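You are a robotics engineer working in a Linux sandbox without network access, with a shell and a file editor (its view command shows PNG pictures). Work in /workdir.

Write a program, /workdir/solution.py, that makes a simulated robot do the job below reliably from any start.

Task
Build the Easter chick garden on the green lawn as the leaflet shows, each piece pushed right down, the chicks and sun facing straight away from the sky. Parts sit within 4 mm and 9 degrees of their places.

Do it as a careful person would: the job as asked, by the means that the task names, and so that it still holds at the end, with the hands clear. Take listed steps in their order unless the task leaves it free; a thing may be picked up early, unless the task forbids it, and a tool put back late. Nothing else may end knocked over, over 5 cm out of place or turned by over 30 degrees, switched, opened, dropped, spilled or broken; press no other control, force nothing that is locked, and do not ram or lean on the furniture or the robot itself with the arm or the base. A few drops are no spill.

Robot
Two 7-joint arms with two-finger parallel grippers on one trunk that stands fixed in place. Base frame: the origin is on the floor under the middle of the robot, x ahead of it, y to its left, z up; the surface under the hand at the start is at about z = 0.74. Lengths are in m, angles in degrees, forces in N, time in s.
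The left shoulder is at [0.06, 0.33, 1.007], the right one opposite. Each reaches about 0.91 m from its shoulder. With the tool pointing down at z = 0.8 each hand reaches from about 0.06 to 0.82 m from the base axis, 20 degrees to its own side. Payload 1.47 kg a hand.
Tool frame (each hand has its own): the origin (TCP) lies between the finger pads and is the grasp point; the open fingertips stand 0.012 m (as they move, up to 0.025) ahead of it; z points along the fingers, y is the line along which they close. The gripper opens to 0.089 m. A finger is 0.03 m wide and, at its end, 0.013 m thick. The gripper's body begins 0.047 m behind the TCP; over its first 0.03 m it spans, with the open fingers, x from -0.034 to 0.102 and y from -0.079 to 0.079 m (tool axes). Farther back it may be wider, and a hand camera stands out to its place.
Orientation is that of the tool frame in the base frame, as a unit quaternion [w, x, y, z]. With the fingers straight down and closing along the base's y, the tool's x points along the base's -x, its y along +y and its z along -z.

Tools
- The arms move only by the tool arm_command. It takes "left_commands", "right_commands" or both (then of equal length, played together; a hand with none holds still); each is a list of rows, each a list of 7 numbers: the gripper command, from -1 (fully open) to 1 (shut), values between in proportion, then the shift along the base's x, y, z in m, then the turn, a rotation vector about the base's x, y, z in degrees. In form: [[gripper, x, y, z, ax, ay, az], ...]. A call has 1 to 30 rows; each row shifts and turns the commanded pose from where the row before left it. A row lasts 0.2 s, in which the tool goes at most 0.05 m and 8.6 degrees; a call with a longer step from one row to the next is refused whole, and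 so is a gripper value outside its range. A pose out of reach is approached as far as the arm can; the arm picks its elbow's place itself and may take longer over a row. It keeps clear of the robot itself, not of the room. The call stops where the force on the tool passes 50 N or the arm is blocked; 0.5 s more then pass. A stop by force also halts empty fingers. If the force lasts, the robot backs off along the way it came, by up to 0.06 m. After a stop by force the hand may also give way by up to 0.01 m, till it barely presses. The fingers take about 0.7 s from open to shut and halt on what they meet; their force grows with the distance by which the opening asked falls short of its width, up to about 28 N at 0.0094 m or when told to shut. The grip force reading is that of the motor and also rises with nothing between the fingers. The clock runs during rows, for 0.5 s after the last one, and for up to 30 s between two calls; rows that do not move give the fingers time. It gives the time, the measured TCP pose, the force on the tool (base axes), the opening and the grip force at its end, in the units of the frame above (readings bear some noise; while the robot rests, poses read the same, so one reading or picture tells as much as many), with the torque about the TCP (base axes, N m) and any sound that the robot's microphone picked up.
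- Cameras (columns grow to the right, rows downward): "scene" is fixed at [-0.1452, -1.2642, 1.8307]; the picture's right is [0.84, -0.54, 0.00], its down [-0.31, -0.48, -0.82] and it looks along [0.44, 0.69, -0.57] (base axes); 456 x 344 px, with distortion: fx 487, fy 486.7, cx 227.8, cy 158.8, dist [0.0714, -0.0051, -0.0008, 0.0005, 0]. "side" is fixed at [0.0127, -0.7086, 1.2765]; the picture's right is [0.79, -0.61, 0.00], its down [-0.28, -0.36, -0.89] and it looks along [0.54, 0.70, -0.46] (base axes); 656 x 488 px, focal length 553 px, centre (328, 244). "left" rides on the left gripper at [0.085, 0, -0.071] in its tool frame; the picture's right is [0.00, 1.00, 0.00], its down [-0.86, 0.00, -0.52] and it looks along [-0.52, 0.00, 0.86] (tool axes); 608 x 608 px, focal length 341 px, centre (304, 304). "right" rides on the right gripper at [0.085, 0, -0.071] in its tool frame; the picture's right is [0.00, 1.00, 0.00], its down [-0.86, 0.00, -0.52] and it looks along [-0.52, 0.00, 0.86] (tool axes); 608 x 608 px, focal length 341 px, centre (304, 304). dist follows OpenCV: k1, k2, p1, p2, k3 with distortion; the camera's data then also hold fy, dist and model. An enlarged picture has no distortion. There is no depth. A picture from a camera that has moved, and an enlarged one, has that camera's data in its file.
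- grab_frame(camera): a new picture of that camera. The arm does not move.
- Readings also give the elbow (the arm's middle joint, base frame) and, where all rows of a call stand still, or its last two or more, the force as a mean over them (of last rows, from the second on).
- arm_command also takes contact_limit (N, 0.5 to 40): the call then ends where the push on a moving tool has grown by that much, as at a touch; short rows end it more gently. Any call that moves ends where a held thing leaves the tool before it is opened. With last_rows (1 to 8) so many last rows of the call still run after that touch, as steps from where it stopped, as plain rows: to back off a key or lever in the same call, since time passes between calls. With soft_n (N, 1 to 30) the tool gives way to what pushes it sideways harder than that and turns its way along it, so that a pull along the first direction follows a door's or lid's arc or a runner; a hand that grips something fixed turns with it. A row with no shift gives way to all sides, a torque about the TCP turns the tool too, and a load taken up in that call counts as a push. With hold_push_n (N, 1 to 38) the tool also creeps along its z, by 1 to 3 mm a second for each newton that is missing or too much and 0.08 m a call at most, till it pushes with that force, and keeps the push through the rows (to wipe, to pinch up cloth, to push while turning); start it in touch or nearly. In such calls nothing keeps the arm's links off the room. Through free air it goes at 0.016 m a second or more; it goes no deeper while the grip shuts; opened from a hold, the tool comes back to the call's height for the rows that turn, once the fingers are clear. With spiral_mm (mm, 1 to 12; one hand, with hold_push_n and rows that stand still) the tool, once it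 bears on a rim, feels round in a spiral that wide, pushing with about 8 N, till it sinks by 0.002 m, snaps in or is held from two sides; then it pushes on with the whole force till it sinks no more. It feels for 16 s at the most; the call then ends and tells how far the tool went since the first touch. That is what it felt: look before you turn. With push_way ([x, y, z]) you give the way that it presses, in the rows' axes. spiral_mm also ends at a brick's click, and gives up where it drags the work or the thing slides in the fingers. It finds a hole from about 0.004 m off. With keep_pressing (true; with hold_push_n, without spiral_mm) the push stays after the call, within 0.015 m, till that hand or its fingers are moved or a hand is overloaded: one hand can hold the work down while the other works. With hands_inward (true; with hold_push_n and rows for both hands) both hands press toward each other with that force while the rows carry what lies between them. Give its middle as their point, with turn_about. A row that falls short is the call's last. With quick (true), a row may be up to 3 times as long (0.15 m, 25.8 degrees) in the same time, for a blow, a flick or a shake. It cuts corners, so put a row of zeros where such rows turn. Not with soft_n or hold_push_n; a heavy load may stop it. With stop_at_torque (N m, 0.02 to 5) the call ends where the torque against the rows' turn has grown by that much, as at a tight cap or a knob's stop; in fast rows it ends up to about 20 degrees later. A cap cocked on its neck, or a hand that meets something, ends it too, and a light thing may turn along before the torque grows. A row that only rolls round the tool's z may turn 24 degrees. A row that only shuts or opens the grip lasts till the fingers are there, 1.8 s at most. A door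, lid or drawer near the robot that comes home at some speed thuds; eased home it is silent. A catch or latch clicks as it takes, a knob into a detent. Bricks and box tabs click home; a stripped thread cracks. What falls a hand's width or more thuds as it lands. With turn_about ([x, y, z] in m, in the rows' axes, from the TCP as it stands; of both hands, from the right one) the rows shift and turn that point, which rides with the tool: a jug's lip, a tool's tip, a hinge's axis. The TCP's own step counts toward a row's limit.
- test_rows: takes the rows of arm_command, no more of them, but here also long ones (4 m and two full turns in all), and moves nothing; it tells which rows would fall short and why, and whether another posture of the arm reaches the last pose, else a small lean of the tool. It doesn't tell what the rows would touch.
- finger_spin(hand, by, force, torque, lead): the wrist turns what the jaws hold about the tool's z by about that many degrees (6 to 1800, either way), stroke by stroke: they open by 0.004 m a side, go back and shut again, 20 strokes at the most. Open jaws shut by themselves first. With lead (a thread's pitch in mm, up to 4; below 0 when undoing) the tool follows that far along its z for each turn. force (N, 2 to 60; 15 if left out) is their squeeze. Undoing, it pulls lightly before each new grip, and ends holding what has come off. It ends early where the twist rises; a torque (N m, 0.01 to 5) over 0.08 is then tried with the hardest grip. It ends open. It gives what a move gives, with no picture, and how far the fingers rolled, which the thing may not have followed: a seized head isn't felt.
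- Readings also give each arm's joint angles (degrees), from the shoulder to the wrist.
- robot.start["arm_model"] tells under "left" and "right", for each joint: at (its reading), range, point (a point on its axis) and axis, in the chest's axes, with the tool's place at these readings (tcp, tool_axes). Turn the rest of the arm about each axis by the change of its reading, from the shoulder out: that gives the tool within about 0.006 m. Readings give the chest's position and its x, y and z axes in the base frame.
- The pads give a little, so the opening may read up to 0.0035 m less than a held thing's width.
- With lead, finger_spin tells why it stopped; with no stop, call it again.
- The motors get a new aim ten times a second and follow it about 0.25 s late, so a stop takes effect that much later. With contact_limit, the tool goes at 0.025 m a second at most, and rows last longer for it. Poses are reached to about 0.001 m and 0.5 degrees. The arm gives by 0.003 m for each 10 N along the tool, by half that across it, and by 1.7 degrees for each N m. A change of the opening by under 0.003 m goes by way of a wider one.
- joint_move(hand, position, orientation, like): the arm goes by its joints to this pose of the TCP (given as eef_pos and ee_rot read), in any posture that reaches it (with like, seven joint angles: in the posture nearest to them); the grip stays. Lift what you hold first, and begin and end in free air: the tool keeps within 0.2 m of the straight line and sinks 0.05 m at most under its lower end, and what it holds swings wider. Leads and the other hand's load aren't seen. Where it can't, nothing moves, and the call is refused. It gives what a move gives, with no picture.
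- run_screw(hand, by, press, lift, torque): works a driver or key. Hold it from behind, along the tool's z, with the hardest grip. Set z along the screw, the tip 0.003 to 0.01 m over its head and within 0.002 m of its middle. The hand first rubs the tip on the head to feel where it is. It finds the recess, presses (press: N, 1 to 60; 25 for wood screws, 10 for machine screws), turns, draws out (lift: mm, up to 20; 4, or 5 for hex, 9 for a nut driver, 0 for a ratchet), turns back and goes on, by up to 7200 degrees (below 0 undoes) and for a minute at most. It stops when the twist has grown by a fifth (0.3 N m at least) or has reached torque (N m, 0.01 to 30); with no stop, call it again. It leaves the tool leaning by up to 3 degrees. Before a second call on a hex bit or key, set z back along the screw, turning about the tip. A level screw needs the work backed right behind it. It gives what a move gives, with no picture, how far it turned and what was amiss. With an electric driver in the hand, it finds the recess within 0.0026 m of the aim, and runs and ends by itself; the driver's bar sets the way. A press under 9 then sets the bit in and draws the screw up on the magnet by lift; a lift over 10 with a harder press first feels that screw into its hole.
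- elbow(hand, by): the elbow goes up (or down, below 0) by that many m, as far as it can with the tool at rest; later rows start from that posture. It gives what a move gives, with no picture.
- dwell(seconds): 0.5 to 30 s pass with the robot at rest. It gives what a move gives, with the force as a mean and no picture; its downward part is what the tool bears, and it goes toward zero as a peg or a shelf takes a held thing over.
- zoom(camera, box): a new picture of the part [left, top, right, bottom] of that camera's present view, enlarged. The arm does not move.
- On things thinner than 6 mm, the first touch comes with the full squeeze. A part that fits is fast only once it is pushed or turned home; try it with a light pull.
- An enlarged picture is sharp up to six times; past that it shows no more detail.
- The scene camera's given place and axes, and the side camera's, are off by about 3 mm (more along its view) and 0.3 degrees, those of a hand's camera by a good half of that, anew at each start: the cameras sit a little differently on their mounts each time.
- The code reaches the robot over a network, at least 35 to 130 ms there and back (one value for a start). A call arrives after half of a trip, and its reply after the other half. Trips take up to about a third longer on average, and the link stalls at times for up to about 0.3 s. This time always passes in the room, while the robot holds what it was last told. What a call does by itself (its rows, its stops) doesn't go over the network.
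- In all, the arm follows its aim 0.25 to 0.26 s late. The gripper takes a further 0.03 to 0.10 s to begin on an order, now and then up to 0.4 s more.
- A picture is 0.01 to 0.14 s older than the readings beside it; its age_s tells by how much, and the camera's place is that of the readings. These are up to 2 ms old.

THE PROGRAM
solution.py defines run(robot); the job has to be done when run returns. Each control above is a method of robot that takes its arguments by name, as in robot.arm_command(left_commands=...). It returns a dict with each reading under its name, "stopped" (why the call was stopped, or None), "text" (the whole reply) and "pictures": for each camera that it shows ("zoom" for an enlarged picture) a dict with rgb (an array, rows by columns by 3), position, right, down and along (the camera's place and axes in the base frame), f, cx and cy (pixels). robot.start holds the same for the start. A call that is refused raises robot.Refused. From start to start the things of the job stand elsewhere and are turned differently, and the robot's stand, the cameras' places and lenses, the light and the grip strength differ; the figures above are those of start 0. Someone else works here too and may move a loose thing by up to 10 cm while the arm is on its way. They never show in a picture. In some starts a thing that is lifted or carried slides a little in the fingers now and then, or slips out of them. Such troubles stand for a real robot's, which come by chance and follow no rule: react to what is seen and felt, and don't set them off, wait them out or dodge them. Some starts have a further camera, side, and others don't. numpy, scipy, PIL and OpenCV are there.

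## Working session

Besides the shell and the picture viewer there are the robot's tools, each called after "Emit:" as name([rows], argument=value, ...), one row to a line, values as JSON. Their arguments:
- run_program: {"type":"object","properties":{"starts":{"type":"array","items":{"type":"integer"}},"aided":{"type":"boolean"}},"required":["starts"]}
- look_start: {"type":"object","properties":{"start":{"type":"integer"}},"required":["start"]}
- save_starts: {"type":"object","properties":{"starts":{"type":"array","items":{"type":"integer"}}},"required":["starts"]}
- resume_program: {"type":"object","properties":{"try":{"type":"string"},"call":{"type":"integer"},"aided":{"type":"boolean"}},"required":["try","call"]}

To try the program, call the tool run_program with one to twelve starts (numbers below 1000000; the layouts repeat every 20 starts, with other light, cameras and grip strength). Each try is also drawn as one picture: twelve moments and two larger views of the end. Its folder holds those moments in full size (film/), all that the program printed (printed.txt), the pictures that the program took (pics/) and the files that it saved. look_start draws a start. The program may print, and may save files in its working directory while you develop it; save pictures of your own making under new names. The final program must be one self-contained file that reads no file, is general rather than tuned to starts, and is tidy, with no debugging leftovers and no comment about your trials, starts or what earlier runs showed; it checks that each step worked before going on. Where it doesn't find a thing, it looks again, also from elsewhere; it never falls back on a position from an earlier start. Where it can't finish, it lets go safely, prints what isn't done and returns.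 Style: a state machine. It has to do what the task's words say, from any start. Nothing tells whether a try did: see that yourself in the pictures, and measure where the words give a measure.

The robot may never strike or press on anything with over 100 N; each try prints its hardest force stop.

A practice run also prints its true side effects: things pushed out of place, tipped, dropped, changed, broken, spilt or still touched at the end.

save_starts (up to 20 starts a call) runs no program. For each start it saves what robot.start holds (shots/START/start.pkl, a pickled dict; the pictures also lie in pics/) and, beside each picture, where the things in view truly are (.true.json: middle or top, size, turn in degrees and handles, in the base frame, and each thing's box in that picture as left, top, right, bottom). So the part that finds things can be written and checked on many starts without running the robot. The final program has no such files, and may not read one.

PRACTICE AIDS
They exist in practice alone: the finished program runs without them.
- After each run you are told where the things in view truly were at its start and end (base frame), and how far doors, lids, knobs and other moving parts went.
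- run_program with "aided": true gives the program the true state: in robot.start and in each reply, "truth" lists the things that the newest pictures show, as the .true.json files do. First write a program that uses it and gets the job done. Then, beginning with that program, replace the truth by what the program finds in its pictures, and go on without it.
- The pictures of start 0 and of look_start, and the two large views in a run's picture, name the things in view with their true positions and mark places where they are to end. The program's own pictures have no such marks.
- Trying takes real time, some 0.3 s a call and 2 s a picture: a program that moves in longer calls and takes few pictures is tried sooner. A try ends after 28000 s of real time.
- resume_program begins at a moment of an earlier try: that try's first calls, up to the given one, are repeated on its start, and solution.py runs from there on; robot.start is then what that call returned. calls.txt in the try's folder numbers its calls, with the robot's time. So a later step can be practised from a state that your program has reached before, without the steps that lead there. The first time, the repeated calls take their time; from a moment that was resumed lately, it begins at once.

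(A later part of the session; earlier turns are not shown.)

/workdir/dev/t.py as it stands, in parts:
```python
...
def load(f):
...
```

Emit:
run_program(starts=[42,43,44], aided=true)

```text
start 42: the program ran to its end; ended at 1155 s after 442 calls; force stops 0; side effects: none; picture: runs/016_start42/film.png
truly, at the start (base frame, m): sky backdrop middle [0.58, 0.367, 0.822], turned 0.0 degrees; foam sun middle [0.71, 0.215, 0.825], turned -90.0 degrees; picket panel middle [0.655, 0.321, 0.787], turned 0.0 degrees; picket panel middle [0.505, 0.321, 0.787], turned 0.0 degrees; picket panel middle [0.655, 0.276, 0.787], turned 0.0 degrees; picket panel middle [0.505, 0.276, 0.787], turned 0.0 degrees; card wicket middle [0.639, 0.215, 0.787], turned -90.0 degrees; raffia nest middle [0.55, 0.212, 0.772], turned -90.0 degrees; striped egg middle [0.46, 0.212, 0.783], turned -90.0 degrees; foam tulip middle [0.456, -0.405, 0.787], turned -90.0 degrees; foam tulip middle [0.58, -0.405, 0.787], turned -90.0 degrees; foam tulip middle [0.704, -0.405, 0.787], turned -90.0 degrees; foam tulip middle [0.518, -0.405, 0.787], turned -90.0 degrees; foam tulip middle [0.642, -0.405, 0.787], turned -90.0 degrees; chick body middle [0.471, -0.261, 0.783], turned -70.0 degrees; chick head middle [0.466, -0.337, 0.776], turned -120.0 degrees
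truly, at the end (base frame, m): sky backdrop middle [0.579, 0.337, 0.822], turned 0.0 degrees; foam sun middle [0.711, 0.19, 0.825], turned -77.0 degrees; picket panel middle [0.654, 0.294, 0.787], turned 0.0 degrees; picket panel middle [0.505, 0.293, 0.787], turned 0.0 degrees; picket panel middle [0.539, 0.123, 0.783], turned 0.0 degrees; picket panel middle [0.446, 0.056, 0.81], turned 91.0 degrees; card wicket middle [0.447, -0.051, 0.8], turned 91.0 degrees; raffia nest middle [0.55, 0.187, 0.772], turned -90.0 degrees; striped egg middle [0.461, 0.187, 0.783], turned -90.0 degrees; foam tulip middle [0.46, -0.431, 0.787], turned -90.0 degrees; foam tulip middle [0.584, -0.432, 0.787], turned -89.0 degrees; foam tulip middle [0.708, -0.431, 0.787], turned -89.0 degrees; foam tulip middle [0.522, -0.43, 0.787], turned -90.0 degrees; foam tulip middle [0.645, -0.431, 0.787], turned -89.0 degrees; chick body middle [0.475, -0.287, 0.783], turned -70.0 degrees; chick head middle [0.47, -0.363, 0.776], turned -120.0 degrees
Setback in carry: forced
Setback in carry: forced
Setback in carry: forced
Setback in hand_over: the right arm fell short
Setback in put_down: the piece has left the fingers
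Setback in hand_over: the right arm stopped: stopped in row 11 (left hand): the held thing left the tool; the commanded pose is now the measured one
Not done: the nest at [-4. 50.] on the lawn
Not done: the egg at [-4. 50.] on the lawn
Not done: the sun at [108.  68.] on the lawn
Not done: the sky at [ 0. 98.] on the lawn
Not done: the red tulip at [-112.   60.] on the lawn
Not done: the purple tulip at [-62.  62.] on the lawn
Not done: the pink tulip at [55. 60.] on the lawn
Not done: the purple tulip at [-112.  -60.] on the lawn
Not done: the red tulip at [112. -60.] on the lawn
Not done: the chick body at [-72.  -5.] on the lawn
Not done: the chick body at [72. -5.] on the lawn
Not done: the chick body at [  0. -40.] on the lawn
Not done: the chick head at [-72.  -5.] on the lawn
Not done: the chick head at [72. -5.] on the lawn
Not done: the chick head at [  0. -40.] on the lawn
Not done: the fence panel at [ 88. -98.] on the lawn
Not done: the fence panel at [148.  -5.] on the lawn
end 1154.5 setbacks ['forced', 'forced', 'forced', 'the right arm fell short', 'the piece has left the fingers', 'the right arm stopped: stopped in row 11 (left han']

start 43: the program ran to its end; ended at 720 s after 260 calls; force stops 0; side effects: none; picture: runs/016_start43/film.png
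truly, at the start (base frame, m): sky backdrop middle [0.58, 0.367, 0.822], turned 0.0 degrees; foam sun middle [0.71, 0.215, 0.825], turned -90.0 degrees; picket panel middle [0.655, 0.321, 0.787], turned 0.0 degrees; picket panel middle [0.505, 0.321, 0.787], turned 0.0 degrees; picket panel middle [0.655, 0.276, 0.787], turned 0.0 degrees; picket panel middle [0.505, 0.276, 0.787], turned 0.0 degrees; card wicket middle [0.639, 0.215, 0.787], turned -90.0 degrees; raffia nest middle [0.55, 0.212, 0.772], turned -90.0 degrees; striped egg middle [0.46, 0.212, 0.783], turned -90.0 degrees; foam tulip middle [0.456, -0.405, 0.787], turned -90.0 degrees; foam tulip middle [0.58, -0.405, 0.787], turned -90.0 degrees; foam tulip middle [0.704, -0.405, 0.787], turned -90.0 degrees; foam tulip middle [0.518, -0.405, 0.787], turned -90.0 degrees; foam tulip middle [0.642, -0.405, 0.787], turned -90.0 degrees; chick body middle [0.471, -0.262, 0.783], turned -70.0 degrees; chick head middle [0.466, -0.338, 0.776], turned -120.0 degrees
truly, at the end (base frame, m): sky backdrop middle [0.58, 0.367, 0.822], turned 0.0 degrees; foam sun middle [0.71, 0.215, 0.825], turned -90.0 degrees; picket panel middle [0.655, 0.32, 0.787], turned 0.0 degrees; picket panel middle [0.505, 0.321, 0.787], turned 0.0 degrees; picket panel middle [0.539, 0.122, 0.8], turned 180.0 degrees; picket panel middle [0.504, 0.193, 0.786], turned 49.0 degrees; card wicket middle [0.447, -0.025, 0.8], turned 90.0 degrees; raffia nest middle [0.55, 0.212, 0.772], turned -94.0 degrees; striped egg middle [0.458, 0.214, 0.784], turned -93.0 degrees; foam tulip middle [0.456, -0.405, 0.787], turned -90.0 degrees; foam tulip middle [0.58, -0.405, 0.787], turned -90.0 degrees; foam tulip middle [0.704, -0.405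, 0.787], turned -90.0 degrees; foam tulip middle [0.518, -0.405, 0.787], turned -90.0 degrees; foam tulip middle [0.642, -0.405, 0.787], turned -90.0 degrees; chick body middle [0.471, -0.262, 0.783], turned -70.0 degrees; chick head middle [0.466, -0.338, 0.776], turned -120.0 degrees
Setback in carry: forced
Setback in carry: forced
Setback in carry: forced
Setback in hand_over: the piece has left the fingers
Not done: the nest at [-4. 50.] on the lawn
Not done: the egg at [-4. 50.] on the lawn
Not done: the sun at [108.  68.] on the lawn
Not done: the sky at [ 0. 98.] on the lawn
Not done: the red tulip at [-112.   60.] on the lawn
Not done: the purple tulip at [-62.  62.] on the lawn
Not done: the pink tulip at [55. 60.] on the lawn
Not done: the purple tulip at [-112.  -60.] on the lawn
Not done: the red tulip at [112. -60.] on the lawn
Not done: the chick body at [-72.  -5.] on the lawn
Not done: the chick body at [72. -5.] on the lawn
Not done: the chick body at [  0. -40.] on the lawn
Not done: the chick head at [-72.  -5.] on the lawn
Not done: the chick head at [72. -5.] on the lawn
Not done: the chick head at [  0. -40.] on the lawn
Not done: the fence panel at [-88. -98.] on the lawn
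Not done: the fence panel at [ 88. -98.] on the lawn
Not done: the fence panel at [148.  -5.] on the lawn
end 719.8 setbacks ['forced', 'forced', 'forced', 'the piece has left the fingers']

start 44: the program ran to its end; ended at 561 s after 217 calls; force stops 0; side effects: none; picture: runs/016_start44/film.png
truly, at the start (base frame, m): sky backdrop middle [0.58, 0.367, 0.822], turned 0.0 degrees; foam sun middle [0.71, 0.215, 0.825], turned -90.0 degrees; picket panel middle [0.655, 0.321, 0.787], turned 0.0 degrees; picket panel middle [0.505, 0.321, 0.787], turned 0.0 degrees; picket panel middle [0.655, 0.276, 0.787], turned 0.0 degrees; picket panel middle [0.505, 0.276, 0.787], turned 0.0 degrees; card wicket middle [0.639, 0.215, 0.787], turned -90.0 degrees; raffia nest middle [0.55, 0.212, 0.772], turned -90.0 degrees; striped egg middle [0.46, 0.212, 0.783], turned -90.0 degrees; foam tulip middle [0.456, -0.405, 0.787], turned -90.0 degrees; foam tulip middle [0.58, -0.405, 0.787], turned -90.0 degrees; foam tulip middle [0.704, -0.405, 0.787], turned -90.0 degrees; foam tulip middle [0.518, -0.405, 0.787], turned -90.0 degrees; foam tulip middle [0.642, -0.405, 0.787], turned -90.0 degrees; chick body middle [0.471, -0.261, 0.783], turned -70.0 degrees; chick head middle [0.466, -0.337, 0.776], turned -120.0 degrees
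truly, at the end (base frame, m): sky backdrop middle [0.58, 0.367, 0.822], turned 0.0 degrees; foam sun middle [0.71, 0.215, 0.825], turned -90.0 degrees; picket panel middle [0.655, 0.32, 0.787], turned 0.0 degrees; picket panel middle [0.505, 0.32, 0.787], turned 0.0 degrees; picket panel middle [0.54, 0.123, 0.8], turned 0.0 degrees; picket panel middle [0.447, 0.063, 0.8], turned -90.0 degrees; card wicket middle [0.447, -0.025, 0.8], turned 90.0 degrees; raffia nest middle [0.55, 0.212, 0.772], turned -90.0 degrees; striped egg middle [0.46, 0.213, 0.783], turned -95.0 degrees; foam tulip middle [0.456, -0.405, 0.787], turned -90.0 degrees; foam tulip middle [0.58, -0.405, 0.787], turned -90.0 degrees; foam tulip middle [0.704, -0.405, 0.787], turned -90.0 degrees; foam tulip middle [0.518, -0.405, 0.787], turned -90.0 degrees; foam tulip middle [0.642, -0.405, 0.787], turned -90.0 degrees; chick body middle [0.471, -0.261, 0.783], turned -70.0 degrees; chick head middle [0.466, -0.337, 0.776], turned -120.0 degrees
Setback in carry: forced
Setback in carry: forced
Setback in carry: forced
Not done: the nest at [-4. 50.] on the lawn
Not done: the egg at [-4. 50.] on the lawn
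Not done: the sun at [108.  68.] on the lawn
Not done: the sky at [ 0. 98.] on the lawn
Not done: the red tulip at [-112.   60.] on the lawn
Not done: the purple tulip at [-62.  62.] on the lawn
Not done: the pink tulip at [55. 60.] on the lawn
Not done: the purple tulip at [-112.  -60.] on the lawn
Not done: the red tulip at [112. -60.] on the lawn
Not done: the chick body at [-72.  -5.] on the lawn
Not done: the chick body at [72. -5.] on the lawn
Not done: the chick body at [  0. -40.] on the lawn
Not done: the chick head at [-72.  -5.] on the lawn
Not done: the chick head at [72. -5.] on the lawn
Not done: the chick head at [  0. -40.] on the lawn
Not done: the fence panel at [ 88. -98.] on the lawn
Not done: the fence panel at [148.  -5.] on the lawn
end 560.5 setbacks ['forced', 'forced', 'forced']
```

```bash
cd /workdir; cut -c1-230 runs/016_start42/log.txt | grep -v "  seek\|found 20"
```

```text
    41 #18 lawn left [544.2 -24.6 780.4] [-0.   0.   0.1] [ 0.5 -1.2 -0. ] [ 0.1  0.1 -0.1] 0.05 7
    75 #34 lawn right [544.9 -24.9 781.2] [-0.1  0.   0. ] [-0.5  0.  -0.6] [-0.1 -0.1  0.1] 0.04 7
    75 #34 == wicket [  0. -98.   0.]  0
   124 #39 pick left cost 18.57 0.0 heading 270.35 lean 45.0 Grip(point=(0, 0, 45), axis=(0, 1, 0), width=3) False seen True [-0.1 -0.5  0. ] 0.64
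   131 #44 gap 3.2 force [2.2, 0.1, -0.1]
   139 #46 FORCED DROP wicket 0.79 [485.8  31.8 996.5]
   142 #48 SETBACK carry forced
   143 #49 gap 0.0 at [485.8  31.8 996.5]
   143 #49 == wicket [  0. -98.   0.] lost 1
   160 #54 untwist left [126.4, -12.0, -74.5, 108.8, -26.8, 70.3, -105.1]
   163 #55 untwisted [5.6, -26.1, -10.6, 120.4, -4.7, 85.6, -123.6] None
   203 #70 found [521.3  47.5 781.2] up [0.8 0.6 0. ] front [ 0. -0.  1.] 0.77 true [ 0.7 -0.5  0.8] yaw 179 tilt 90
   203 #70 == wicket [  0. -98.   0.]  1
   228 #75 pick left cost 80.46 18.13 heading 37.81 lean 0.0 Grip(point=(0, 0, 2), axis=array([-1.,  0.,  0.]), width=46) True seen True [0.  0.2 0. ] 0.91
   235 #79   ground True 0.14 1.5 [0.3, -0.3, 0.2]
   236 #80   backed -0.36 [0.1, -0.5, 0.5]
   238 #82 gap 46.0 force [0.3, 0.2, 1.2]
   242 #83 carry hand_over [1000.0, inf, inf, 42.1] True
   249 #87    fits [(0.47, 2), (0.49, 3), (0.47, 178), (0.73, 174), (0.72, 174), (0.6, 36), (0.65, 174)]
   249 #87 held [ 6.8 -1.5 -7.3] [ -0.4 -35.7  -6.4] 0.6 gap 46.0
   249 #87 carry hand_over [1000.0, inf, inf, 68.0] False
   263 #89 hand over [12.4, 7.2, 8.2, 116.9, 56.6, 53.0, 15.0] [22.1, -5.7, -12.4, 118.0, 49.6, 67.3, -6.4] Grip(point=(12, 0, 20), axis=(0, 1, 0), width=3) 46.0 93.71
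   269 #93   at [ 0.2 -0.2  0.6] bow: [0.1321, -0.2958, 1.292] right joints allow a turn about the tool's z of: [180.0, -160.0] chest position: [-0.0001, -0.0002, 1.007] chest axes: [[1.0, 0.0, 0.0], [0.0, 1.0, 0.0], [0.0, 0.0, 1.
   271 #95 gap 3.0 force [-0.2, -3.9, -0.6]
   283 #100 carry insert [1000.0, 3.1] True
   291 #104    fits [(0.3, 25), (0.77, 36)]
   291 #104 held [ 2.1 -0.  10.3] [ 0.  35.7 -0. ] 0.77 gap 2.9
   291 #104 carry put_down [1000.0, inf, inf, inf] False
   304 #109 == wicket [  0. -98.   0.] lost 2
   361 #129 found [546.  -78.1 804.7] up [-1. -0.  0.] front [-0.   1.   0.1] 0.67 true [ 1.   2.1 -0.7] yaw 1 tilt 90
   361 #129 == wicket [  0. -98.   0.]  2
   382 #133 pick right cost 15.0 2.8 heading -181.24 lean 45.13 Grip(point=(0, 0, 45), axis=(0, 1, 0), width=3) False seen True [ 0.1 -0.6 -0. ] 0.49
   388 #137 gap 2.8 force [-0.1, -0.3, 1.4]
   391 #138 carry insert [1000.0, 7.6] True
   400 #142    fits [(0.87, 0), (0.87, 0)]
   400 #142 held [ 0.3 -0.  -0.7] [-0.   0.1 -0. ] 0.87 gap 2.8
   400 #142 carry insert [1000.0, 7.0] False
   411 #148   probe (-2.5, 0) [-3.  -0.2  3.5] -> [-3.1 -0.1 -6. ] False [-0.1, -0.2, 0.3]
   419 #150   level [  1.    0.  -10.5] False [1.2, -0.8, -0.3]
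   422 #151   push [ 1.2  0.4 -0.1] True [0.0, -1.2, -0.4]
   428 #157 check wicket 2 [-0.6 -0.5 -1. ] [ 1.9 -1.9 -0.6] 0.92 true [ 0.3 -1.4  0.1] yaw -179 tilt 3
   428 #157 == fence panel [-88. -98.   0.]  0
   442 #160 pick left cost 56.83 0.0 heading 179.89 lean 0.0 Grip(point=(0, 0, 43.5), axis=(0, 1, 0), width=3) False seen True [ 0.   0.3 -0. ] 0.55
   448 #164 gap 2.5 force [-0.5, -2.2, 0.4]
   451 #165 FORCED DROP fence panel -0.05 [503.9 277.2 869.6]
   453 #167 SETBACK carry forced
   454 #168 gap 0.1 at [503.9 277.2 869.5]
   458 #171 == fence panel [-88. -98.   0.] lost 1
   521 #190 found [504.8 247.8 785.7] up [ 0.  -0.8  0.5] front [0.  0.5 0.8] 0.76 true [ 0.2 -0.8  1.3] yaw -179 tilt 58
   521 #190 == fence panel [-88. -98.   0.]  1
   550 #195 pick left cost 92.79 64.8 heading 0.0 lean 0.0 Grip(point=(0, 0, 19.5), axis=(0, 0, 1), width=71) False seen True [ 1.1 -0.2 -0. ] 0.64
   558 #201 gap 2.7 force [0.4, 3.4, 0.6]
   561 #202 carry insert [1000.0, 1.5] True
   569 #206    fits [(0.36, 1), (0.67, 0)]
   569 #206 held [-0.4  0.   7.3] [-0.  -0.3  0. ] 0.67 gap 2.7
   569 #206 carry insert [1000.0, 0.8] False
   578 #211   probe (-2.5, 0) [-2.9 -0.1  3.6] -> [-2.4  0.4  0.2] True [-0.6, 0.0, 0.0]
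   582 #214   probe (-2.5, 0.5) [-2.4  0.7  4.1] -> [-2.7  0.4  0.1] True [0.2, 0.3, 0.2]
   585 #217   probe (-2.5, -0.5) [-2.3 -0.7  3. ] -> [-1.7 -0.6  0.4] True [0.0, -0.2, 0.3]
   592 #223   probe (-2.5, 0) [-2.8 -0.7  2.7] -> [-2.4 -0.9  0.3] True [-0.2, 1.1, 0.3]
   596 #227   probe (-2.5, 1) [-2.4  0.7  3.6] -> [-2.3  1.   0.1] True [-0.1, 0.1, 0.0]
   602 #232   probe (-2.5, -1) [-2.2 -1.3  3.9] -> [-2.9 -1.5  0.3] True [-0.1, 0.7, 0.5]
   606 #235   probe (-2.5, 1.6) [-1.8  1.6  3.5] -> [-1.5  1.6 -5.1] False [0.2, 1.0, -1.4]
   609 #236   level [ 2.2  2.5 -2.8] True [-0.2, 1.0, 0.1]
   611 #237   push [ 3.4  1.9 13.7] True [-0.5, -0.5, 0.7]
   613 #238   push [ 3.4  2.2 12.3] True [0.4, 0.9, 1.2]
   616 #239 carry insert [1000.0, 0.1] True
   624 #243    fits [(0.65, 7), (0.65, 7)]
   624 #243 held [-1.4  0.   0.6] [-0.   7.1  0. ] 0.65 gap 2.7
   624 #243 carry insert [1000.0, 2.8] False
   632 #247   probe (-2.5, 0) [-2.1 -0.2  3.1] -> [-2.6 -0.6  0.3] True [-0.7, 0.4, 1.0]
   635 #249   probe (-2.5, 0.5) [-2.3  0.3  3.2] -> [-2.1  0.6  0.3] True [-0.5, -0.4, 0.0]
   638 #251   probe (-2.5, -0.5) [-2.4 -0.2  3.6] -> [-2.3  0.5  0.4] True [-0.7, 0.4, 1.2]
   644 #257   probe (-2.5, 0) [-2.8 -0.6  4.4] -> [-3.7  0.3  0.2] True [0.2, 0.3, -0.6]
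   647 #259   probe (-2.5, 1) [-2.6  0.8  3.1] -> [-2.1  1.8 -5.7] False [1.1, -0.9, 0.3]
   651 #260   level [ 3.4  1.5 -2.7] True [-0.1, -0.1, 0.3]
   652 #261   push [ 3.6  1.5 13.4] True [-0.7, -0.5, 0.9]
   655 #262   push [4.7 1.5 9.5] True [-0.2, 0.2, 1.9]
   662 #268 check fence panel 2 [0.9 0.6 2.6] [0.9 2.6 0.3] 0.67 true [ 0.6 -4.5  7.5] yaw -179 tilt 11
   662 #268 == fence panel [-148.   -5.    0.]  0
   666 #270 pick left cost 55.89 0.0 heading 179.54 lean 0.0 Grip(point=(0, 0, 43.5), axis=(0, 1, 0), width=3) False seen True [ 0.   0.1 -0. ] 0.01
   666 #270 == fence panel [-148.   -5.    0.] lost 1
   724 #289 found [654.2 249.9 786.5] up [ 0.  -0.1  1. ] front [-0.   1.   0.1] 0.73 true [0.8 0.1 0.5] yaw 180 tilt 3
   724 #289 == fence panel [-148.   -5.    0.]  1
   746 #293 pick left cost 2.33 0.0 heading 180.69 lean 15.0 Grip(point=(0, 0, 43.5), axis=(0, 1, 0), width=3) False seen True [ 0.2  0.1 -0. ] 0.51
   754 #299 gap 2.5 force [0.0, 2.7, 1.7]
   759 #301 FORCED DROP fence panel 0.06 [642.6 240.7 998.1]
   761 #303 SETBACK carry forced
   762 #304 gap 0.1 at [642.6 240.7 998.1]
   762 #304 == fence panel [-148.   -5.    0.] lost 2
   822 #324 found [646.  202.9 772. ] up [-0. -1.  0.] front [-0.1  0.   1. ] 0.76 true [ 1.  -0.9  1. ] yaw 176 tilt 90
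   822 #324 == fence panel [-148.   -5.    0.]  2
   852 #329 pick left cost 69.15 14.39 heading -0.69 lean 15.0 Grip(point=(0, 0, 19.5), axis=(0, 0, 1), width=71) True seen True [-0.7  1.1  0. ] 0.67
   861 #334   ground True 0.55 3.81 [-0.5, 0.1, 1.4]
   862 #335   backed -0.36 [0.6, -0.8, -0.1]
   864 #337 gap 53.4 force [-2.9, -0.1, 7.3]
   867 #338 carry hand_over [1000.0, inf, inf, 40.7] True
   876 #342    fits [(0.28, 7), (0.39, 23), (0.09, 124), (0.14, 82), (0.11, 162), (0.11, 180), (0.14, 169)]
   876 #342 held [ 2.4 -0.3 -7.5] [  8.2 -20.6  -5.4] 0.39 gap 52.7
   876 #342 carry hand_over [1000.0, inf, inf, 56.1] False
   887 #344 short right [ 487.6  -98.6 1133.5] [ -50.  -113.6    2.7] [ 54.6 -70.9  93.2] [32.0, 23.0, -2.7, 73.5, -25.7, 116.1, -15.8]
   888 #345 short right [ 487.6  -98.6 1133.5] [ -50.  -113.6    2.7] [ 54.6 -70.9  93.2] [32.0, 23.0, -2.7, 73.5, -25.7, 116.2, -15.8]
   888 #345 SETBACK hand_over the right arm fell short
   889 #346 gap 52.8 at [520.1  30.7 995.4]
   890 #347 short left [ 520.1   30.7 1023.4] [ 0.1  0.  28. ] [-0. -0. -0.] [25.5, 14.6, 8.7, 94.1, -2.4, 71.6, -10.4]
   891 #348 short left [ 520.1   30.7 1023.4] [ 0.1  0.  28. ] [-0. -0. -0.] [25.5, 14.6, 8.7, 94.1, -2.4, 71.6, -10.4]
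   897 #349 carry put_down [1000.0, inf, inf] True
   903 #351 SETBACK put_down the piece has left the fingers
   904 #352 gap 0.2 at [552.6  31.7 841.7]
   909 #355 == fence panel [-148.   -5.    0.] lost 3
   969 #375 found [563.8  48.5 781.4] up [-0.8  0.6  0. ] front [-0.  0. -1.] 0.95 true [0.2 0.5 0.6] yaw -0 tilt 90
   969 #375 == fence panel [-148.   -5.    0.]  3
   995 #380 pick left cost 60.46 17.16 heading 54.77 lean 0.0 Grip(point=(39.2, 0, 19.5), axis=(0, 0, 1), width=71) True seen True [-0.2 -0.9  0. ] 0.7
  1003 #384   ground True 0.88 3.95 [0.0, -0.3, 0.0]
  1004 #385   backed 0.23 [-0.2, -0.2, -0.3]
  1006 #387 gap 70.9 force [0.3, 1.4, 3.4]
  1010 #388 carry hand_over [1000.0, inf, inf, 38.9] True
  1018 #392    fits [(0.38, 1), (0.3, 26), (0.33, 179), (0.43, 179), (0.36, 179), (0.43, 179), (0.33, 179)]
  1018 #392 held [-6.  1. -5.] [ 1.3  0.7 -0.2] 0.38 gap 70.2
  1018 #392 carry hand_over [1000.0, inf, inf, 38.9] False
  1025 #393 SETBACK hand_over the right arm stopped: stopped in row 11 (left hand): the held thing left the tool; the commanded pose is now the measured one
  1026 #394 gap 0.0 at [519.4  31.4 995.6]
  1026 #394 == fence panel [-148.   -5.    0.] lost 4
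  1084 #413 found [465.   49.7 825.1] up [-0.6 -0.6  0.6] front [ 0.7 -0.1  0.7] 0.81 true [-0.  -0.7  0.9] yaw -167 tilt 55
  1084 #413 == fence panel [-148.   -5.    0.]  4
  1111 #418 pick left cost 12.78 5.0 heading 84.78 lean 42.79 Grip(point=(39, 0, 43.5), axis=(0, 1, 0), width=3) False seen True [-0.4  0.3  0. ] 0.76
  1117 #423 gap 2.5 force [-0.1, -0.3, 1.4]
  1120 #424 carry insert [1000.0, 4.1] True
  1129 #428    fits [(0.63, 1), (0.63, 1)]
  1129 #428 held [ 0.4 -0.  -0.4] [ 0.  -0.6  0. ] 0.63 gap 2.5
  1129 #428 carry insert [1000.0, 3.4] False
  1142 #434   probe (-2.5, 0) [-2.2  0.   3.7] -> [-2.9  0.3 -5. ] False [0.6, 0.1, -0.4]
  1146 #435   level [ -0.    0.7 -12.5] False [0.2, 0.4, 0.1]
  1148 #436   push [-0.1  0.2 -3.8] False [0.4, 0.6, -0.7]
  1154 #442 check fence panel 2 [-0.9  0.8  2.4] [ 1.4 -0.9  0.2] 0.47 true [  1.3  -0.7 -19.3] yaw -0 tilt 0
```

View /workdir/runs/016_start42/film.png

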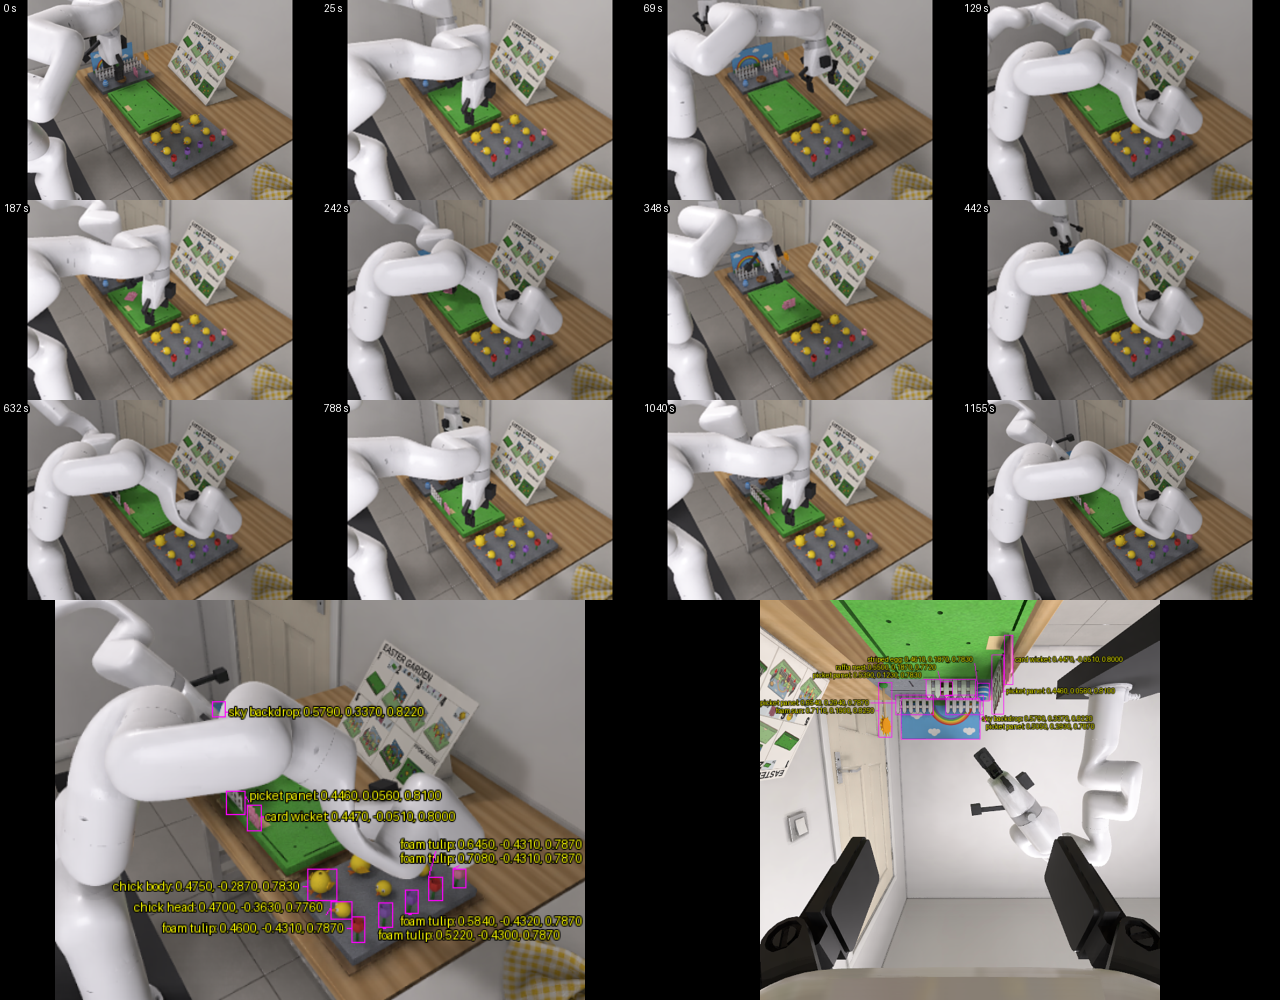

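```bash
cd /workdir && cat > dev/tr.py <<'EOF'
import pickle,sys,numpy as np
np.set_printoptions(precision=1,suppress=True,linewidth=200)
T=pickle.load(open(sys.argv[1]+'/trace.pkl','rb')); a,b=int(sys.argv[2]),int(sys.argv[3]); names=sys.argv[4:]
for i,(n,kw,o) in enumerate(T):
    if not a<=i+1<=b: continue
    h='left' if ('left_commands' in kw or kw.get('camera')=='left' or kw.get('hand')=='left') else 'right'
    tr=o.get('truth') or []; tr=tr['things'] if isinstance(tr,dict) else tr
    s=' '.join(f"{t['name'][-6:]}{np.array(t['centre'])*1000}" for t in tr if any(x in t['name'] for x in names))
    print(i+1,n[:4],h[0],o.get('clock'),len(kw.get(h+'_commands',[])),np.array(o.get(h+'_eef_pos',[0]))*1000,np.array(o.get(h+'_ft_force',[0])),o.get(h+'_finger_gap'),(o.get('stopped') or '')[:40],s)
EOF
python dev/tr.py runs/016_start42 156 212 sky wicket | cut -c1-200
```

```text
156 zoom r None 0 [0] [0] None  ckdrop[580. 367. 822.] wicket[446. -25. 800.]
157 zoom l None 0 [0] [0] None  ckdrop[580. 367. 822.] wicket[446. -25. 800.]
158 arm_ r 435.7 30 [ 521.8 -325.8  995.4] [-0.3 -0.3 -0.9] 0.0889  ckdrop[580. 367. 822.] wicket[446. -25. 800.]
159 arm_ l 441.7 27 [503.7 276.5 949.7] [-0.2  0.6 -0.4] 0.019  ckdrop[580. 367. 822.] wicket[446. -25. 800.]
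160 zoom l None 0 [0] [0] None  ckdrop[580. 367. 822.] wicket[446. -25. 800.]
161 arm_ l 443.3 4 [505.2 277.1 870. ] [ 0.6 -0.6  0.4] 0.019  ckdrop[580. 367. 822.] wicket[446. -25. 800.]
162 arm_ l 445.9 10 [503.4 277.1 825.1] [-0.5  0.3 -0.1] 0.019  ckdrop[580. 367. 822.] wicket[446. -25. 800.]
163 arm_ l 446.8 1 [503.3 276.2 824.8] [-1.  -1.7 -0.6] 0.0025  ckdrop[580. 367. 822.] wicket[446. -25. 800.]
164 arm_ l 447.6 1 [503.3 276.2 824.8] [-0.5 -2.2  0.4] 0.0025  ckdrop[580. 367. 822.] wicket[446. -25. 800.]
165 arm_ l 450.7 13 [503.9 277.2 869.6] [ 1.   0.2 -0.4] 0.0025  ckdrop[580. 367. 822.] wicket[446. -25. 800.]
166 arm_ l 452.1 3 [503.9 277.2 869.5] [-0.2  0.  -1.2] 0.0107  ckdrop[580. 367. 822.] wicket[446. -25. 800.]
167 arm_ l 453.0 1 [503.9 277.2 869.5] [-0.1  0.1 -0.9] 0.0001  ckdrop[580. 367. 822.] wicket[446. -25. 800.]
168 arm_ l 454.2 3 [503.9 277.2 869.5] [0.4 0.5 0.1] 0.0001  ckdrop[580. 367. 822.] wicket[446. -25. 800.]
169 arm_ l 455.3 3 [503.9 277.2 869.5] [ 0.1 -0.5 -0.4] 0.0019  ckdrop[580. 367. 822.] wicket[446. -25. 800.]
170 arm_ l 456.7 3 [503.9 277.2 869.5] [1.1 0.  0.3] 0.0122  ckdrop[580. 367. 822.] wicket[446. -25. 800.]
171 arm_ l 458.4 6 [503.7 277.  913.3] [ 0.7 -0.2  0. ] 0.0122  ckdrop[580. 367. 822.] wicket[446. -25. 800.]
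172 arm_ r 465.0 30 [ 422.8 -369.6 1030.9] [ 0.2 -0.7 -0.4] 0.0889  ckdrop[580. 367. 822.] wicket[446. -25. 800.]
173 arm_ r 467.6 10 [ 400.5 -379.9 1036.7] [-0.2 -0.2  0.7] 0.0889  ckdrop[580. 367. 822.] wicket[446. -25. 800.]
174 arm_ l 473.9 29 [453.  262.9 964.6] [ 0.2 -0.6  0.1] 0.0888  ckdrop[580. 367. 822.] wicket[446. -25. 800.]
175 zoom l None 0 [0] [0] None  ckdrop[580. 367. 822.] wicket[446. -25. 800.]
176 arm_ l 477.9 17 [514.9 224.5 963.3] [-0.2 -0.7  0.4] 0.0888  ckdrop[580. 367. 822.] wicket[446. -25. 800.]
177 zoom l None 0 [0] [0] None  ckdrop[580. 367. 822.] wicket[446. -25. 800.]
178 arm_ l 482.6 20 [511.6 278.  971.8] [-0.4  0.1  0.3] 0.0888  ckdrop[580. 367. 822.] wicket[446. -25. 800.]
179 zoom l None 0 [0] [0] None  ckdrop[580. 367. 822.] wicket[446. -25. 800.]
180 arm_ l 487.2 20 [494.4 331.7 964.2] [0.  0.3 0. ] 0.0888  ckdrop[580. 367. 822.] wicket[446. -25. 800.]
181 zoom l None 0 [0] [0] None  ckdrop[580. 367. 822.] wicket[446. -25. 800.]
182 arm_ l 505.1 30 [460.  248.1 960.1] [ 0.6  0.5 -0.3] 0.0888  ckdrop[580. 367. 822.] wicket[446. -25. 800.]
183 arm_ l 507.6 10 [454.1 233.1 960.4] [ 0.  -0.1 -0.3] 0.0888  ckdrop[580. 367. 822.] wicket[446. -25. 800.]
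184 zoom l None 0 [0] [0] None  ckdrop[580. 367. 822.] wicket[446. -25. 800.]
185 arm_ l 511.6 17 [514.8 195.3 961.5] [0.3 0.2 0.4] 0.0888  ckdrop[580. 367. 822.] wicket[446. -25. 800.]
186 zoom l None 0 [0] [0] None  ckdrop[580. 367. 822.] wicket[446. -25. 800.]
187 arm_ l 516.2 20 [512.3 249.8 969.4] [ 0.   0.6 -0.5] 0.0888  ckdrop[580. 367. 822.] wicket[446. -25. 800.]
188 zoom l None 0 [0] [0] None  ckdrop[580. 367. 822.] wicket[446. -25. 800.]
189 arm_ l 520.9 20 [493.4 301.1 962. ] [ 0.2  0.6 -0.7] 0.0888  ckdrop[580. 367. 822.] wicket[446. -25. 800.]
190 zoom l None 0 [0] [0] None  ckdrop[580. 367. 822.] wicket[446. -25. 800.]
191 arm_ r 537.1 30 [ 495.5 -335.9 1014.5] [-0.5  0.4  1.4] 0.0889  ckdrop[580. 367. 822.] wicket[446. -25. 800.]
192 arm_ r 539.7 10 [ 518.9 -325.   995.8] [ 0.1  0.2 -0.4] 0.0889  ckdrop[580. 367. 822.] wicket[446. -25. 800.]
193 arm_ l 546.4 30 [501.4 260.5 952.7] [-0.2 -0.4  0.1] 0.0807  ckdrop[580. 367. 822.] wicket[446. -25. 800.]
194 arm_ l 549.6 13 [504.2 249.7 950.8] [ 0.4 -0.1 -0.7] 0.0807  ckdrop[580. 367. 822.] wicket[446. -25. 800.]
195 zoom l None 0 [0] [0] None  ckdrop[580. 367. 822.] wicket[446. -25. 800.]
196 arm_ l 551.5 5 [505.2 246.6 851.1] [0.  0.7 0. ] 0.0807  ckdrop[580. 367. 822.] wicket[446. -25. 800.]
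197 arm_ l 552.4 2 [505.6 247.8 852.1] [ 1.2 -0.2  0.6] 0.0807  ckdrop[580. 367. 822.] wicket[446. -25. 800.]
198 arm_ l 554.8 9 [503.9 248.8 807.7] [ 0.1  0.1 -0.1] 0.0807  ckdrop[580. 367. 822.] wicket[446. -25. 800.]
199 arm_ l 555.7 2 [504.9 247.9 806.9] [-0.1  0.3  0.2] 0.0807  ckdrop[580. 367. 822.] wicket[446. -25. 800.]
200 arm_ l 557.1 1 [505.1 249.4 807.1] [1.3 2.1 0.8] 0.0027  ckdrop[579. 337. 822.] wicket[448. -50. 800.]
201 arm_ l 557.8 1 [505.1 249.4 807.1] [0.4 3.4 0.6] 0.0027  ckdrop[579. 337. 822.] wicket[448. -50. 800.]
202 arm_ l 561.0 13 [504.4 247.4 851.7] [-0.3  0.5  0.2] 0.0027  ckdrop[579. 337. 822.] wicket[448. -50. 800.]
203 arm_ l 564.6 15 [519.4  29.4 993.7] [-0.6  0.9  0.4] 0.0027  ckdrop[579. 337. 822.] wicket[448. -50. 800.]
204 zoom r None 0 [0] [0] None  ckdrop[579. 337. 822.] wicket[448. -50. 800.]
205 arm_ l 568.8 18 [521.   31.7 995.9] [-0.9 -0.3 -0.4] 0.0027  ckdrop[579. 337. 822.] wicket[448. -50. 800.]
206 zoom r None 0 [0] [0] None  ckdrop[579. 337. 822.] wicket[448. -50. 800.]
207 arm_ l 573.1 14 [445.4  62.  858. ] [ 0.3 -0.2  0.8] 0.0027  ckdrop[579. 337. 822.] wicket[448. -50. 800.]
208 arm_ l 574.3 3 [445.8  60.8 845.2] [-0.5 -0.5  0.2] 0.0027  ckdrop[579. 337. 822.] wicket[448. -50. 800.]
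209 arm_ l 575.4 3 [446.6  60.2 834.9] [-0.8  0.  -0.8] 0.0027  ckdrop[579. 337. 822.] wicket[448. -50. 800.]
210 arm_ l 576.4 2 [446.   61.8 834.9] [-0.9 -0.1  0.1] 0.0027  ckdrop[579. 337. 822.] wicket[448. -50. 800.]
211 arm_ l 578.1 10 [446.5  61.3 831.5] [-0.6  0.   0. ] 0.0027 stopped in row 6 (left hand): the force  ckdrop[579. 337. 822.] wicket[448. -50. 800.]
212 arm_ l 578.9 1 [446.5  61.6 834.4] [-0.7  0.2  0.9] 0.0027  ckdrop[579. 337. 822.] wicket[448. -50. 800.]
```

```bash
cd /workdir && for s in 43 44; do echo; cut -c1-210 runs/016_start$s/log.txt | grep -v "  seek\|found 20\|probe\|level\| lawn "; done; python dev/tr.py runs/016_start42 342 346 | cut -c1-200;  python dev/tr.py runs/016_start42 391 394 | cut -c1-200
```

```text
    14 #7 untwist left [120.4, -4.9, -60.8, 113.8, -36.8, 62.4, -95.1]
    16 #8 untwisted [53.4, -39.7, -41.3, 118.6, -25.0, 92.8, -102.1] None
    46 #20 short right [ 507.1    7.9 1009.8] [3.7 6.  7. ] [ 0.1 -0.2  0. ] [41.4, 17.2, -4.3, 89.1, 1.1, 73.7, -123.0]
    79 #36 == wicket [  0. -98.   0.]  0
   127 #41 pick left cost 19.6 0.0 heading 269.91 lean 45.0 Grip(point=(0, 0, 45), axis=(0, 1, 0), width=3) False seen True [-0.5 -1.8 -0. ] 0.68
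   136 #48 gap 3.1 force [3.4, -0.6, -0.1]
   143 #50 FORCED DROP wicket 0.3 [581.8 140.  995.3]
   145 #52 SETBACK carry forced
   146 #53 gap 0.0 at [581.8 140.  995.3]
   146 #53 == wicket [  0. -98.   0.] lost 1
   205 #73 found [616.4 178.8 769.1] up [ 0.6  0.8 -0. ] front [0. 0. 1.] 0.87 true [ 0.6  0.2 -0.1] yaw -180 tilt 90
   205 #73 == wicket [  0. -98.   0.]  1
   223 #77 pick left cost 96.18 17.97 heading 236.05 lean 0.0 Grip(point=(0, 0, 2), axis=array([-1.,  0.,  0.]), width=46) True seen True [-0.1  0.   0. ] 0.92
   231 #82   ground True 0.16 1.5 [-0.9, 0.4, 1.0]
   232 #83   backed -0.14 [0.4, -0.2, 0.2]
   234 #85 gap 46.2 force [-0.3, 0.5, 2.3]
   238 #86 carry hand_over [1000.0, inf, inf, 45.2] True
   246 #90    fits [(0.78, 6), (0.75, 20), (0.69, 175), (0.8, 138), (0.77, 175), (0.75, 42), (0.65, 178)]
   246 #90 held [-0.1 -0.2  0.9] [ 4.7 -4.4 -0.5] 0.78 gap 46.2
   246 #90 carry hand_over [1000.0, inf, inf, 45.9] False
   263 #93 hand over [39.4, 5.4, -17.9, 118.0, 55.4, 52.9, -60.9] [10.5, 1.0, -2.4, 105.5, 45.3, 72.5, -8.2] Grip(point=(0, 0, 45), axis=(0, 1, 0), width=3) 46.2 86.32
   268 #95   at [-0.8  0.7  1.5] [0.1487, -0.2961, 1.2898] right joints allow a turn about the tool's z of: [180.0, -160.0] chest position: [-0.0002, 0.0, 1.0071] chest axes: [[1.0, 0.0, 0.0001], [0.0, 1.0, 0.0
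   269 #97 gap 3.4 force [0.9, -2.4, -0.9]
   284 #103 carry insert [1000.0, 5.8] True
   292 #107    fits [(0.72, 4), (0.41, 5)]
   292 #107 held [ 0.4  0.  -1.8] [-0.   4.3  0. ] 0.72 gap 3.0
   292 #107 carry insert [1000.0, 5.3] False
   312 #114   push [ 0.4 -0.5 -0.5] False [-0.3, -1.3, 5.0]
   320 #119 untwist right [132.9, 25.4, -122.8, 127.5, 65.3, 74.6, -105.4]
   323 #120 untwisted [24.0, -28.9, -24.0, 120.1, -11.3, 86.7, -116.6] None
   326 #123 check wicket 2 [ 0.2 -0.4 -2. ] [ 0.2 -0.1 -0.8] 0.7 true [-0.4  0.4  1.1] yaw -179 tilt 0
   326 #123 == fence panel [-88. -98.   0.]  0
   343 #127 pick left cost 54.62 0.0 heading 179.54 lean 0.0 Grip(point=(0, 0, 43.5), axis=(0, 1, 0), width=3) False seen True [ 0.1 -1.6  0. ] 0.68
   351 #134 gap 3.0 force [1.2, -0.5, 0.1]
   357 #136 FORCED DROP fence panel 0.33 [484.3 205.  997. ]
   359 #138 SETBACK carry forced
   360 #139 gap 0.0 at [484.3 205.  997. ]
   360 #139 == fence panel [-88. -98.   0.] lost 1
   426 #159 found [503.1 192.5 785.1] up [ 0.7 -0.7  0.2] front [ 0.3 -0.  -1. ] 0.72 true [0.9 0.5 0.9] yaw -7 tilt 78
   426 #159 == fence panel [-88. -98.   0.]  1
   426 #159 no room
   426 #159 == fence panel [-148.   -5.    0.]  0
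   448 #163 pick left cost 54.54 0.0 heading 180.23 lean 0.0 Grip(point=(0, 0, 43.5), axis=(0, 1, 0), width=3) False seen True [ 0.1 -0.4 -0. ] 0.5
   456 #169 gap 2.8 force [0.9, -0.9, -1.3]
   462 #171 FORCED DROP fence panel 0.88 [ 556.8  143.9 1001.4]
   464 #173 SETBACK carry forced
   465 #174 gap 0.0 at [ 556.8  144.  1001.4]
   465 #174 == fence panel [-148.   -5.    0.] lost 1
   524 #193 found [556.  146.2 792.8] up [ 0. -0. -1.] front [-0.  1. -0.] 0.63 true [ 1.  -0.2 -9.8] yaw 0 tilt 4
   524 #193 == fence panel [-148.   -5.    0.]  1
   554 #197 pick left cost 45.34 0.0 heading 180.46 lean 15.14 Grip(point=(0, 0, -5), axis=(0, 1, 0), width=3) False seen True [0.  0.9 0. ] 0.0
   562 #203 gap 2.8 force [0.1, -0.2, 0.3]
   565 #204 carry hand_over [1000.0, inf, inf, 43.9] True
   575 #208    fits [(0.62, 0), (0.62, 0)]
   575 #208 held [ 0.5 -0.   0.3] [ 0.  -0.1 -0. ] 0.62 gap 2.8
   575 #208 carry hand_over [1000.0, inf, inf, 43.9] False
   592 #211 SETBACK hand_over the piece has left the fingers
   593 #212 gap 0.0 at [ 520.    38.9 1055.1]
   593 #212 == fence panel [-148.   -5.    0.] lost 2
   646 #230 found [523.8   4.4 835.4] up [-0.2  1.   0. ] front [ 1.   0.2 -0. ] 0.89 true [0.2 0.6 0.6] yaw 73 tilt 90
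   646 #230 == fence panel [-148.   -5.    0.]  2
   666 #234 pick left cost 21.87 0.0 heading 282.51 lean 35.0 Grip(point=(-39, 0, 43.5), axis=(0, 1, 0), width=3) False seen True [ 0.1 -0.3  0. ] 0.75
   672 #239 gap 2.9 force [0.9, 0.3, -0.1]
   676 #240 carry insert [1000.0, 11.2] True
   684 #244    fits [(0.53, 0), (0.53, 0)]
   684 #244 held [-0.5  0.   3.1] [-0.   0.1  0. ] 0.53 gap 2.9
   684 #244 carry insert [1000.0, 10.3] False
   702 #251   push [-0.  -0.1  3.2] True [0.0, 0.4, 0.8]
   704 #252   push [-0.1  0.1  3.1] True [0.3, -0.6, 1.2]
   710 #256 untwist left [160.0, 51.2, -118.5, 156.8, 36.1, 10.0, 14.0]
   714 #257 untwisted [54.2, -40.1, -41.9, 119.2, -25.7, 92.6, -101.6] None
   720 #260 check fence panel 2 [-1.3  0.4 -2. ] [ 0.5 -0.3  0.2] 0.78 true [ 1.  -0.6  2.2] yaw 180 tilt 0
   720 #260 == fence panel [-88. -98.   0.]  1
   720 #260 no room

    76 #34 == wicket [  0. -98.   0.]  0
   125 #39 pick left cost 18.16 0.0 heading 269.74 lean 45.0 Grip(point=(0, 0, 45), axis=(0, 1, 0), width=3) False seen True [-0.6 -1.5 -0. ] 0.43
   130 #43 gap 3.1 force [0.9, 0.1, 0.2]
   134 #44 FORCED DROP wicket -0.15 [638.4 205.7 865.5]
   136 #46 SETBACK carry forced
   137 #47 gap 0.0 at [638.4 205.8 865.4]
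   141 #50 == wicket [  0. -98.   0.] lost 1
   201 #70 found [640.9 214.6 786. ] up [ 0.1 -0.   1. ] front [-1.   0.   0.1] 0.9 true [0.1 0.4 1. ] yaw 0 tilt 3
   201 #70 == wicket [  0. -98.   0.]  1
   219 #74 pick left cost 25.01 0.0 heading 269.65 lean 45.0 Grip(point=(0, 0, 45), axis=(0, 1, 0), width=3) False seen True [ 0.1  1.1 -0. ] 0.56
   227 #80 gap 3.2 force [-3.0, 0.0, 1.7]
   230 #81 carry insert [1000.0, 7.4] False
   254 #90   push [ 0.4 -0.8 -1.4] False [-0.5, 0.8, 6.6]
   261 #95 untwist left [159.1, -24.9, -131.1, 95.1, -151.1, -53.0, 97.4]
   266 #96 untwisted [35.3, -32.0, -31.6, 120.1, -16.1, 88.0, -111.9] None
   270 #99 check wicket 2 [ 0.4 -0.  -0.6] [-0.3  0.6  0.7] 0.66 true [0.2 0.8 0.6] yaw 179 tilt 0
   270 #99 == fence panel [-88. -98.   0.]  0
   276 #101 pick left cost 58.81 0.0 heading 179.53 lean 25.0 Grip(point=(0, 0, 43.5), axis=(0, 1, 0), width=3) False seen True [ 0.3  0.4 -0. ] 0.79
   283 #106 gap 2.8 force [0.1, -1.3, 0.1]
   290 #108 FORCED DROP fence panel 0.57 [473.9 151.2 997.5]
   292 #110 SETBACK carry forced
   293 #111 gap 0.0 at [473.9 151.2 997.5]
   293 #111 == fence panel [-88. -98.   0.] lost 1
   356 #130 found [455.6 172.6 767.6] up [0.  0.8 0.6] front [-0.  -0.6  0.8] 0.76 true [0.4 0.4 1.4] yaw 0 tilt 55
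   356 #130 == fence panel [-88. -98.   0.]  1
   381 #134 pick left cost 43.1 5.0 heading 186.47 lean 55.53 Grip(point=(-39, 0, 43.5), axis=(0, 1, 0), width=3) False seen True [-0.1 -0.1 -0. ] 0.63
   389 #140 gap 2.9 force [0.2, -0.6, 0.6]
   392 #141 carry insert [1000.0, 2.6] True
   401 #145    fits [(0.79, 0), (0.79, 0)]
   401 #145 held [0.4 0.  2. ] [-0.  -0.2  0. ] 0.79 gap 2.9
   401 #145 carry insert [1000.0, 1.7] False
   422 #155   push [-0.5  0.5  0.2] True [0.1, -0.6, 1.3]
   428 #161 check fence panel 2 [-0.2 -0.  -2.2] [-1.4 -2.2  0.9] 0.67 true [ 0.8 -0.8  2.3] yaw -1 tilt 1
   428 #161 == fence panel [-148.   -5.    0.]  0
   434 #163 pick left cost 56.4 0.0 heading 179.89 lean 0.0 Grip(point=(0, 0, 43.5), axis=(0, 1, 0), width=3) False seen True [ 0.3 -1.6 -0. ] 0.56
   439 #167 gap 2.9 force [-0.2, -0.8, 0.5]
   442 #168 FORCED DROP fence panel -0.06 [654.2 275.8 868.6]
   445 #170 SETBACK carry forced
   446 #171 gap 0.1 at [654.2 275.8 868.5]
   450 #174 == fence panel [-148.   -5.    0.] lost 1
   507 #193 found [655.4 274.9 786.7] up [ 0. -0.  1.] front [-0.  1.  0.] 0.74 true [-0.4  0.1  0.3] yaw 180 tilt 0
   507 #193 == fence panel [-148.   -5.    0.]  1
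   527 #197 pick left cost 34.77 0.0 heading 180.11 lean 0.0 Grip(point=(0, 0, 43.5), axis=(0, 1, 0), width=3) False seen True [-0.4 -0.1 -0. ] 0.66
   534 #202 gap 3.0 force [0.2, 0.9, -0.5]
   537 #203 carry insert [1000.0, 0.0] False
   554 #211   push [-0.  -0.2  0.3] True [-1.4, 0.3, 1.3]
   560 #217 check fence panel 2 [-0.2 -0.2 -1. ] [ 0.1 -0.1 -0.1] 0.83 true [0.4 0.5 1.2] yaw 0 tilt 0
342 zoom r None 0 [0] [0] None  
343 arm_ r 886.4 30 [ 501.4 -205.6 1072.5] [0.2 0.3 0.1] 0.0191  
344 arm_ r 887.1 14 [ 501.6 -205.7 1072.3] [ 0.2 -0.6 -0.2] 0.0191  
345 arm_ r 887.9 21 [ 501.6 -205.7 1072.3] [ 0.   0.2 -0.3] 0.0191  
346 arm_ l 889.1 3 [520.1  30.7 995.4] [ 0.5 -0.8  0.4] 0.0528  
391 arm_ l 1017.7 18 [519.2  31.5 995. ] [-0.2  0.3  0.1] 0.0702  
392 zoom r None 0 [0] [0] None  
393 arm_ r 1025.2 26 [ 504.  -241.1 1040.8] [0.4 1.7 1.4] 0.0184 stopped in row 11 (left hand): the held  
394 arm_ l 1026.3 3 [519.4  31.4 995.6] [ 0.4 -0.8 -0.2] 0.0  
```

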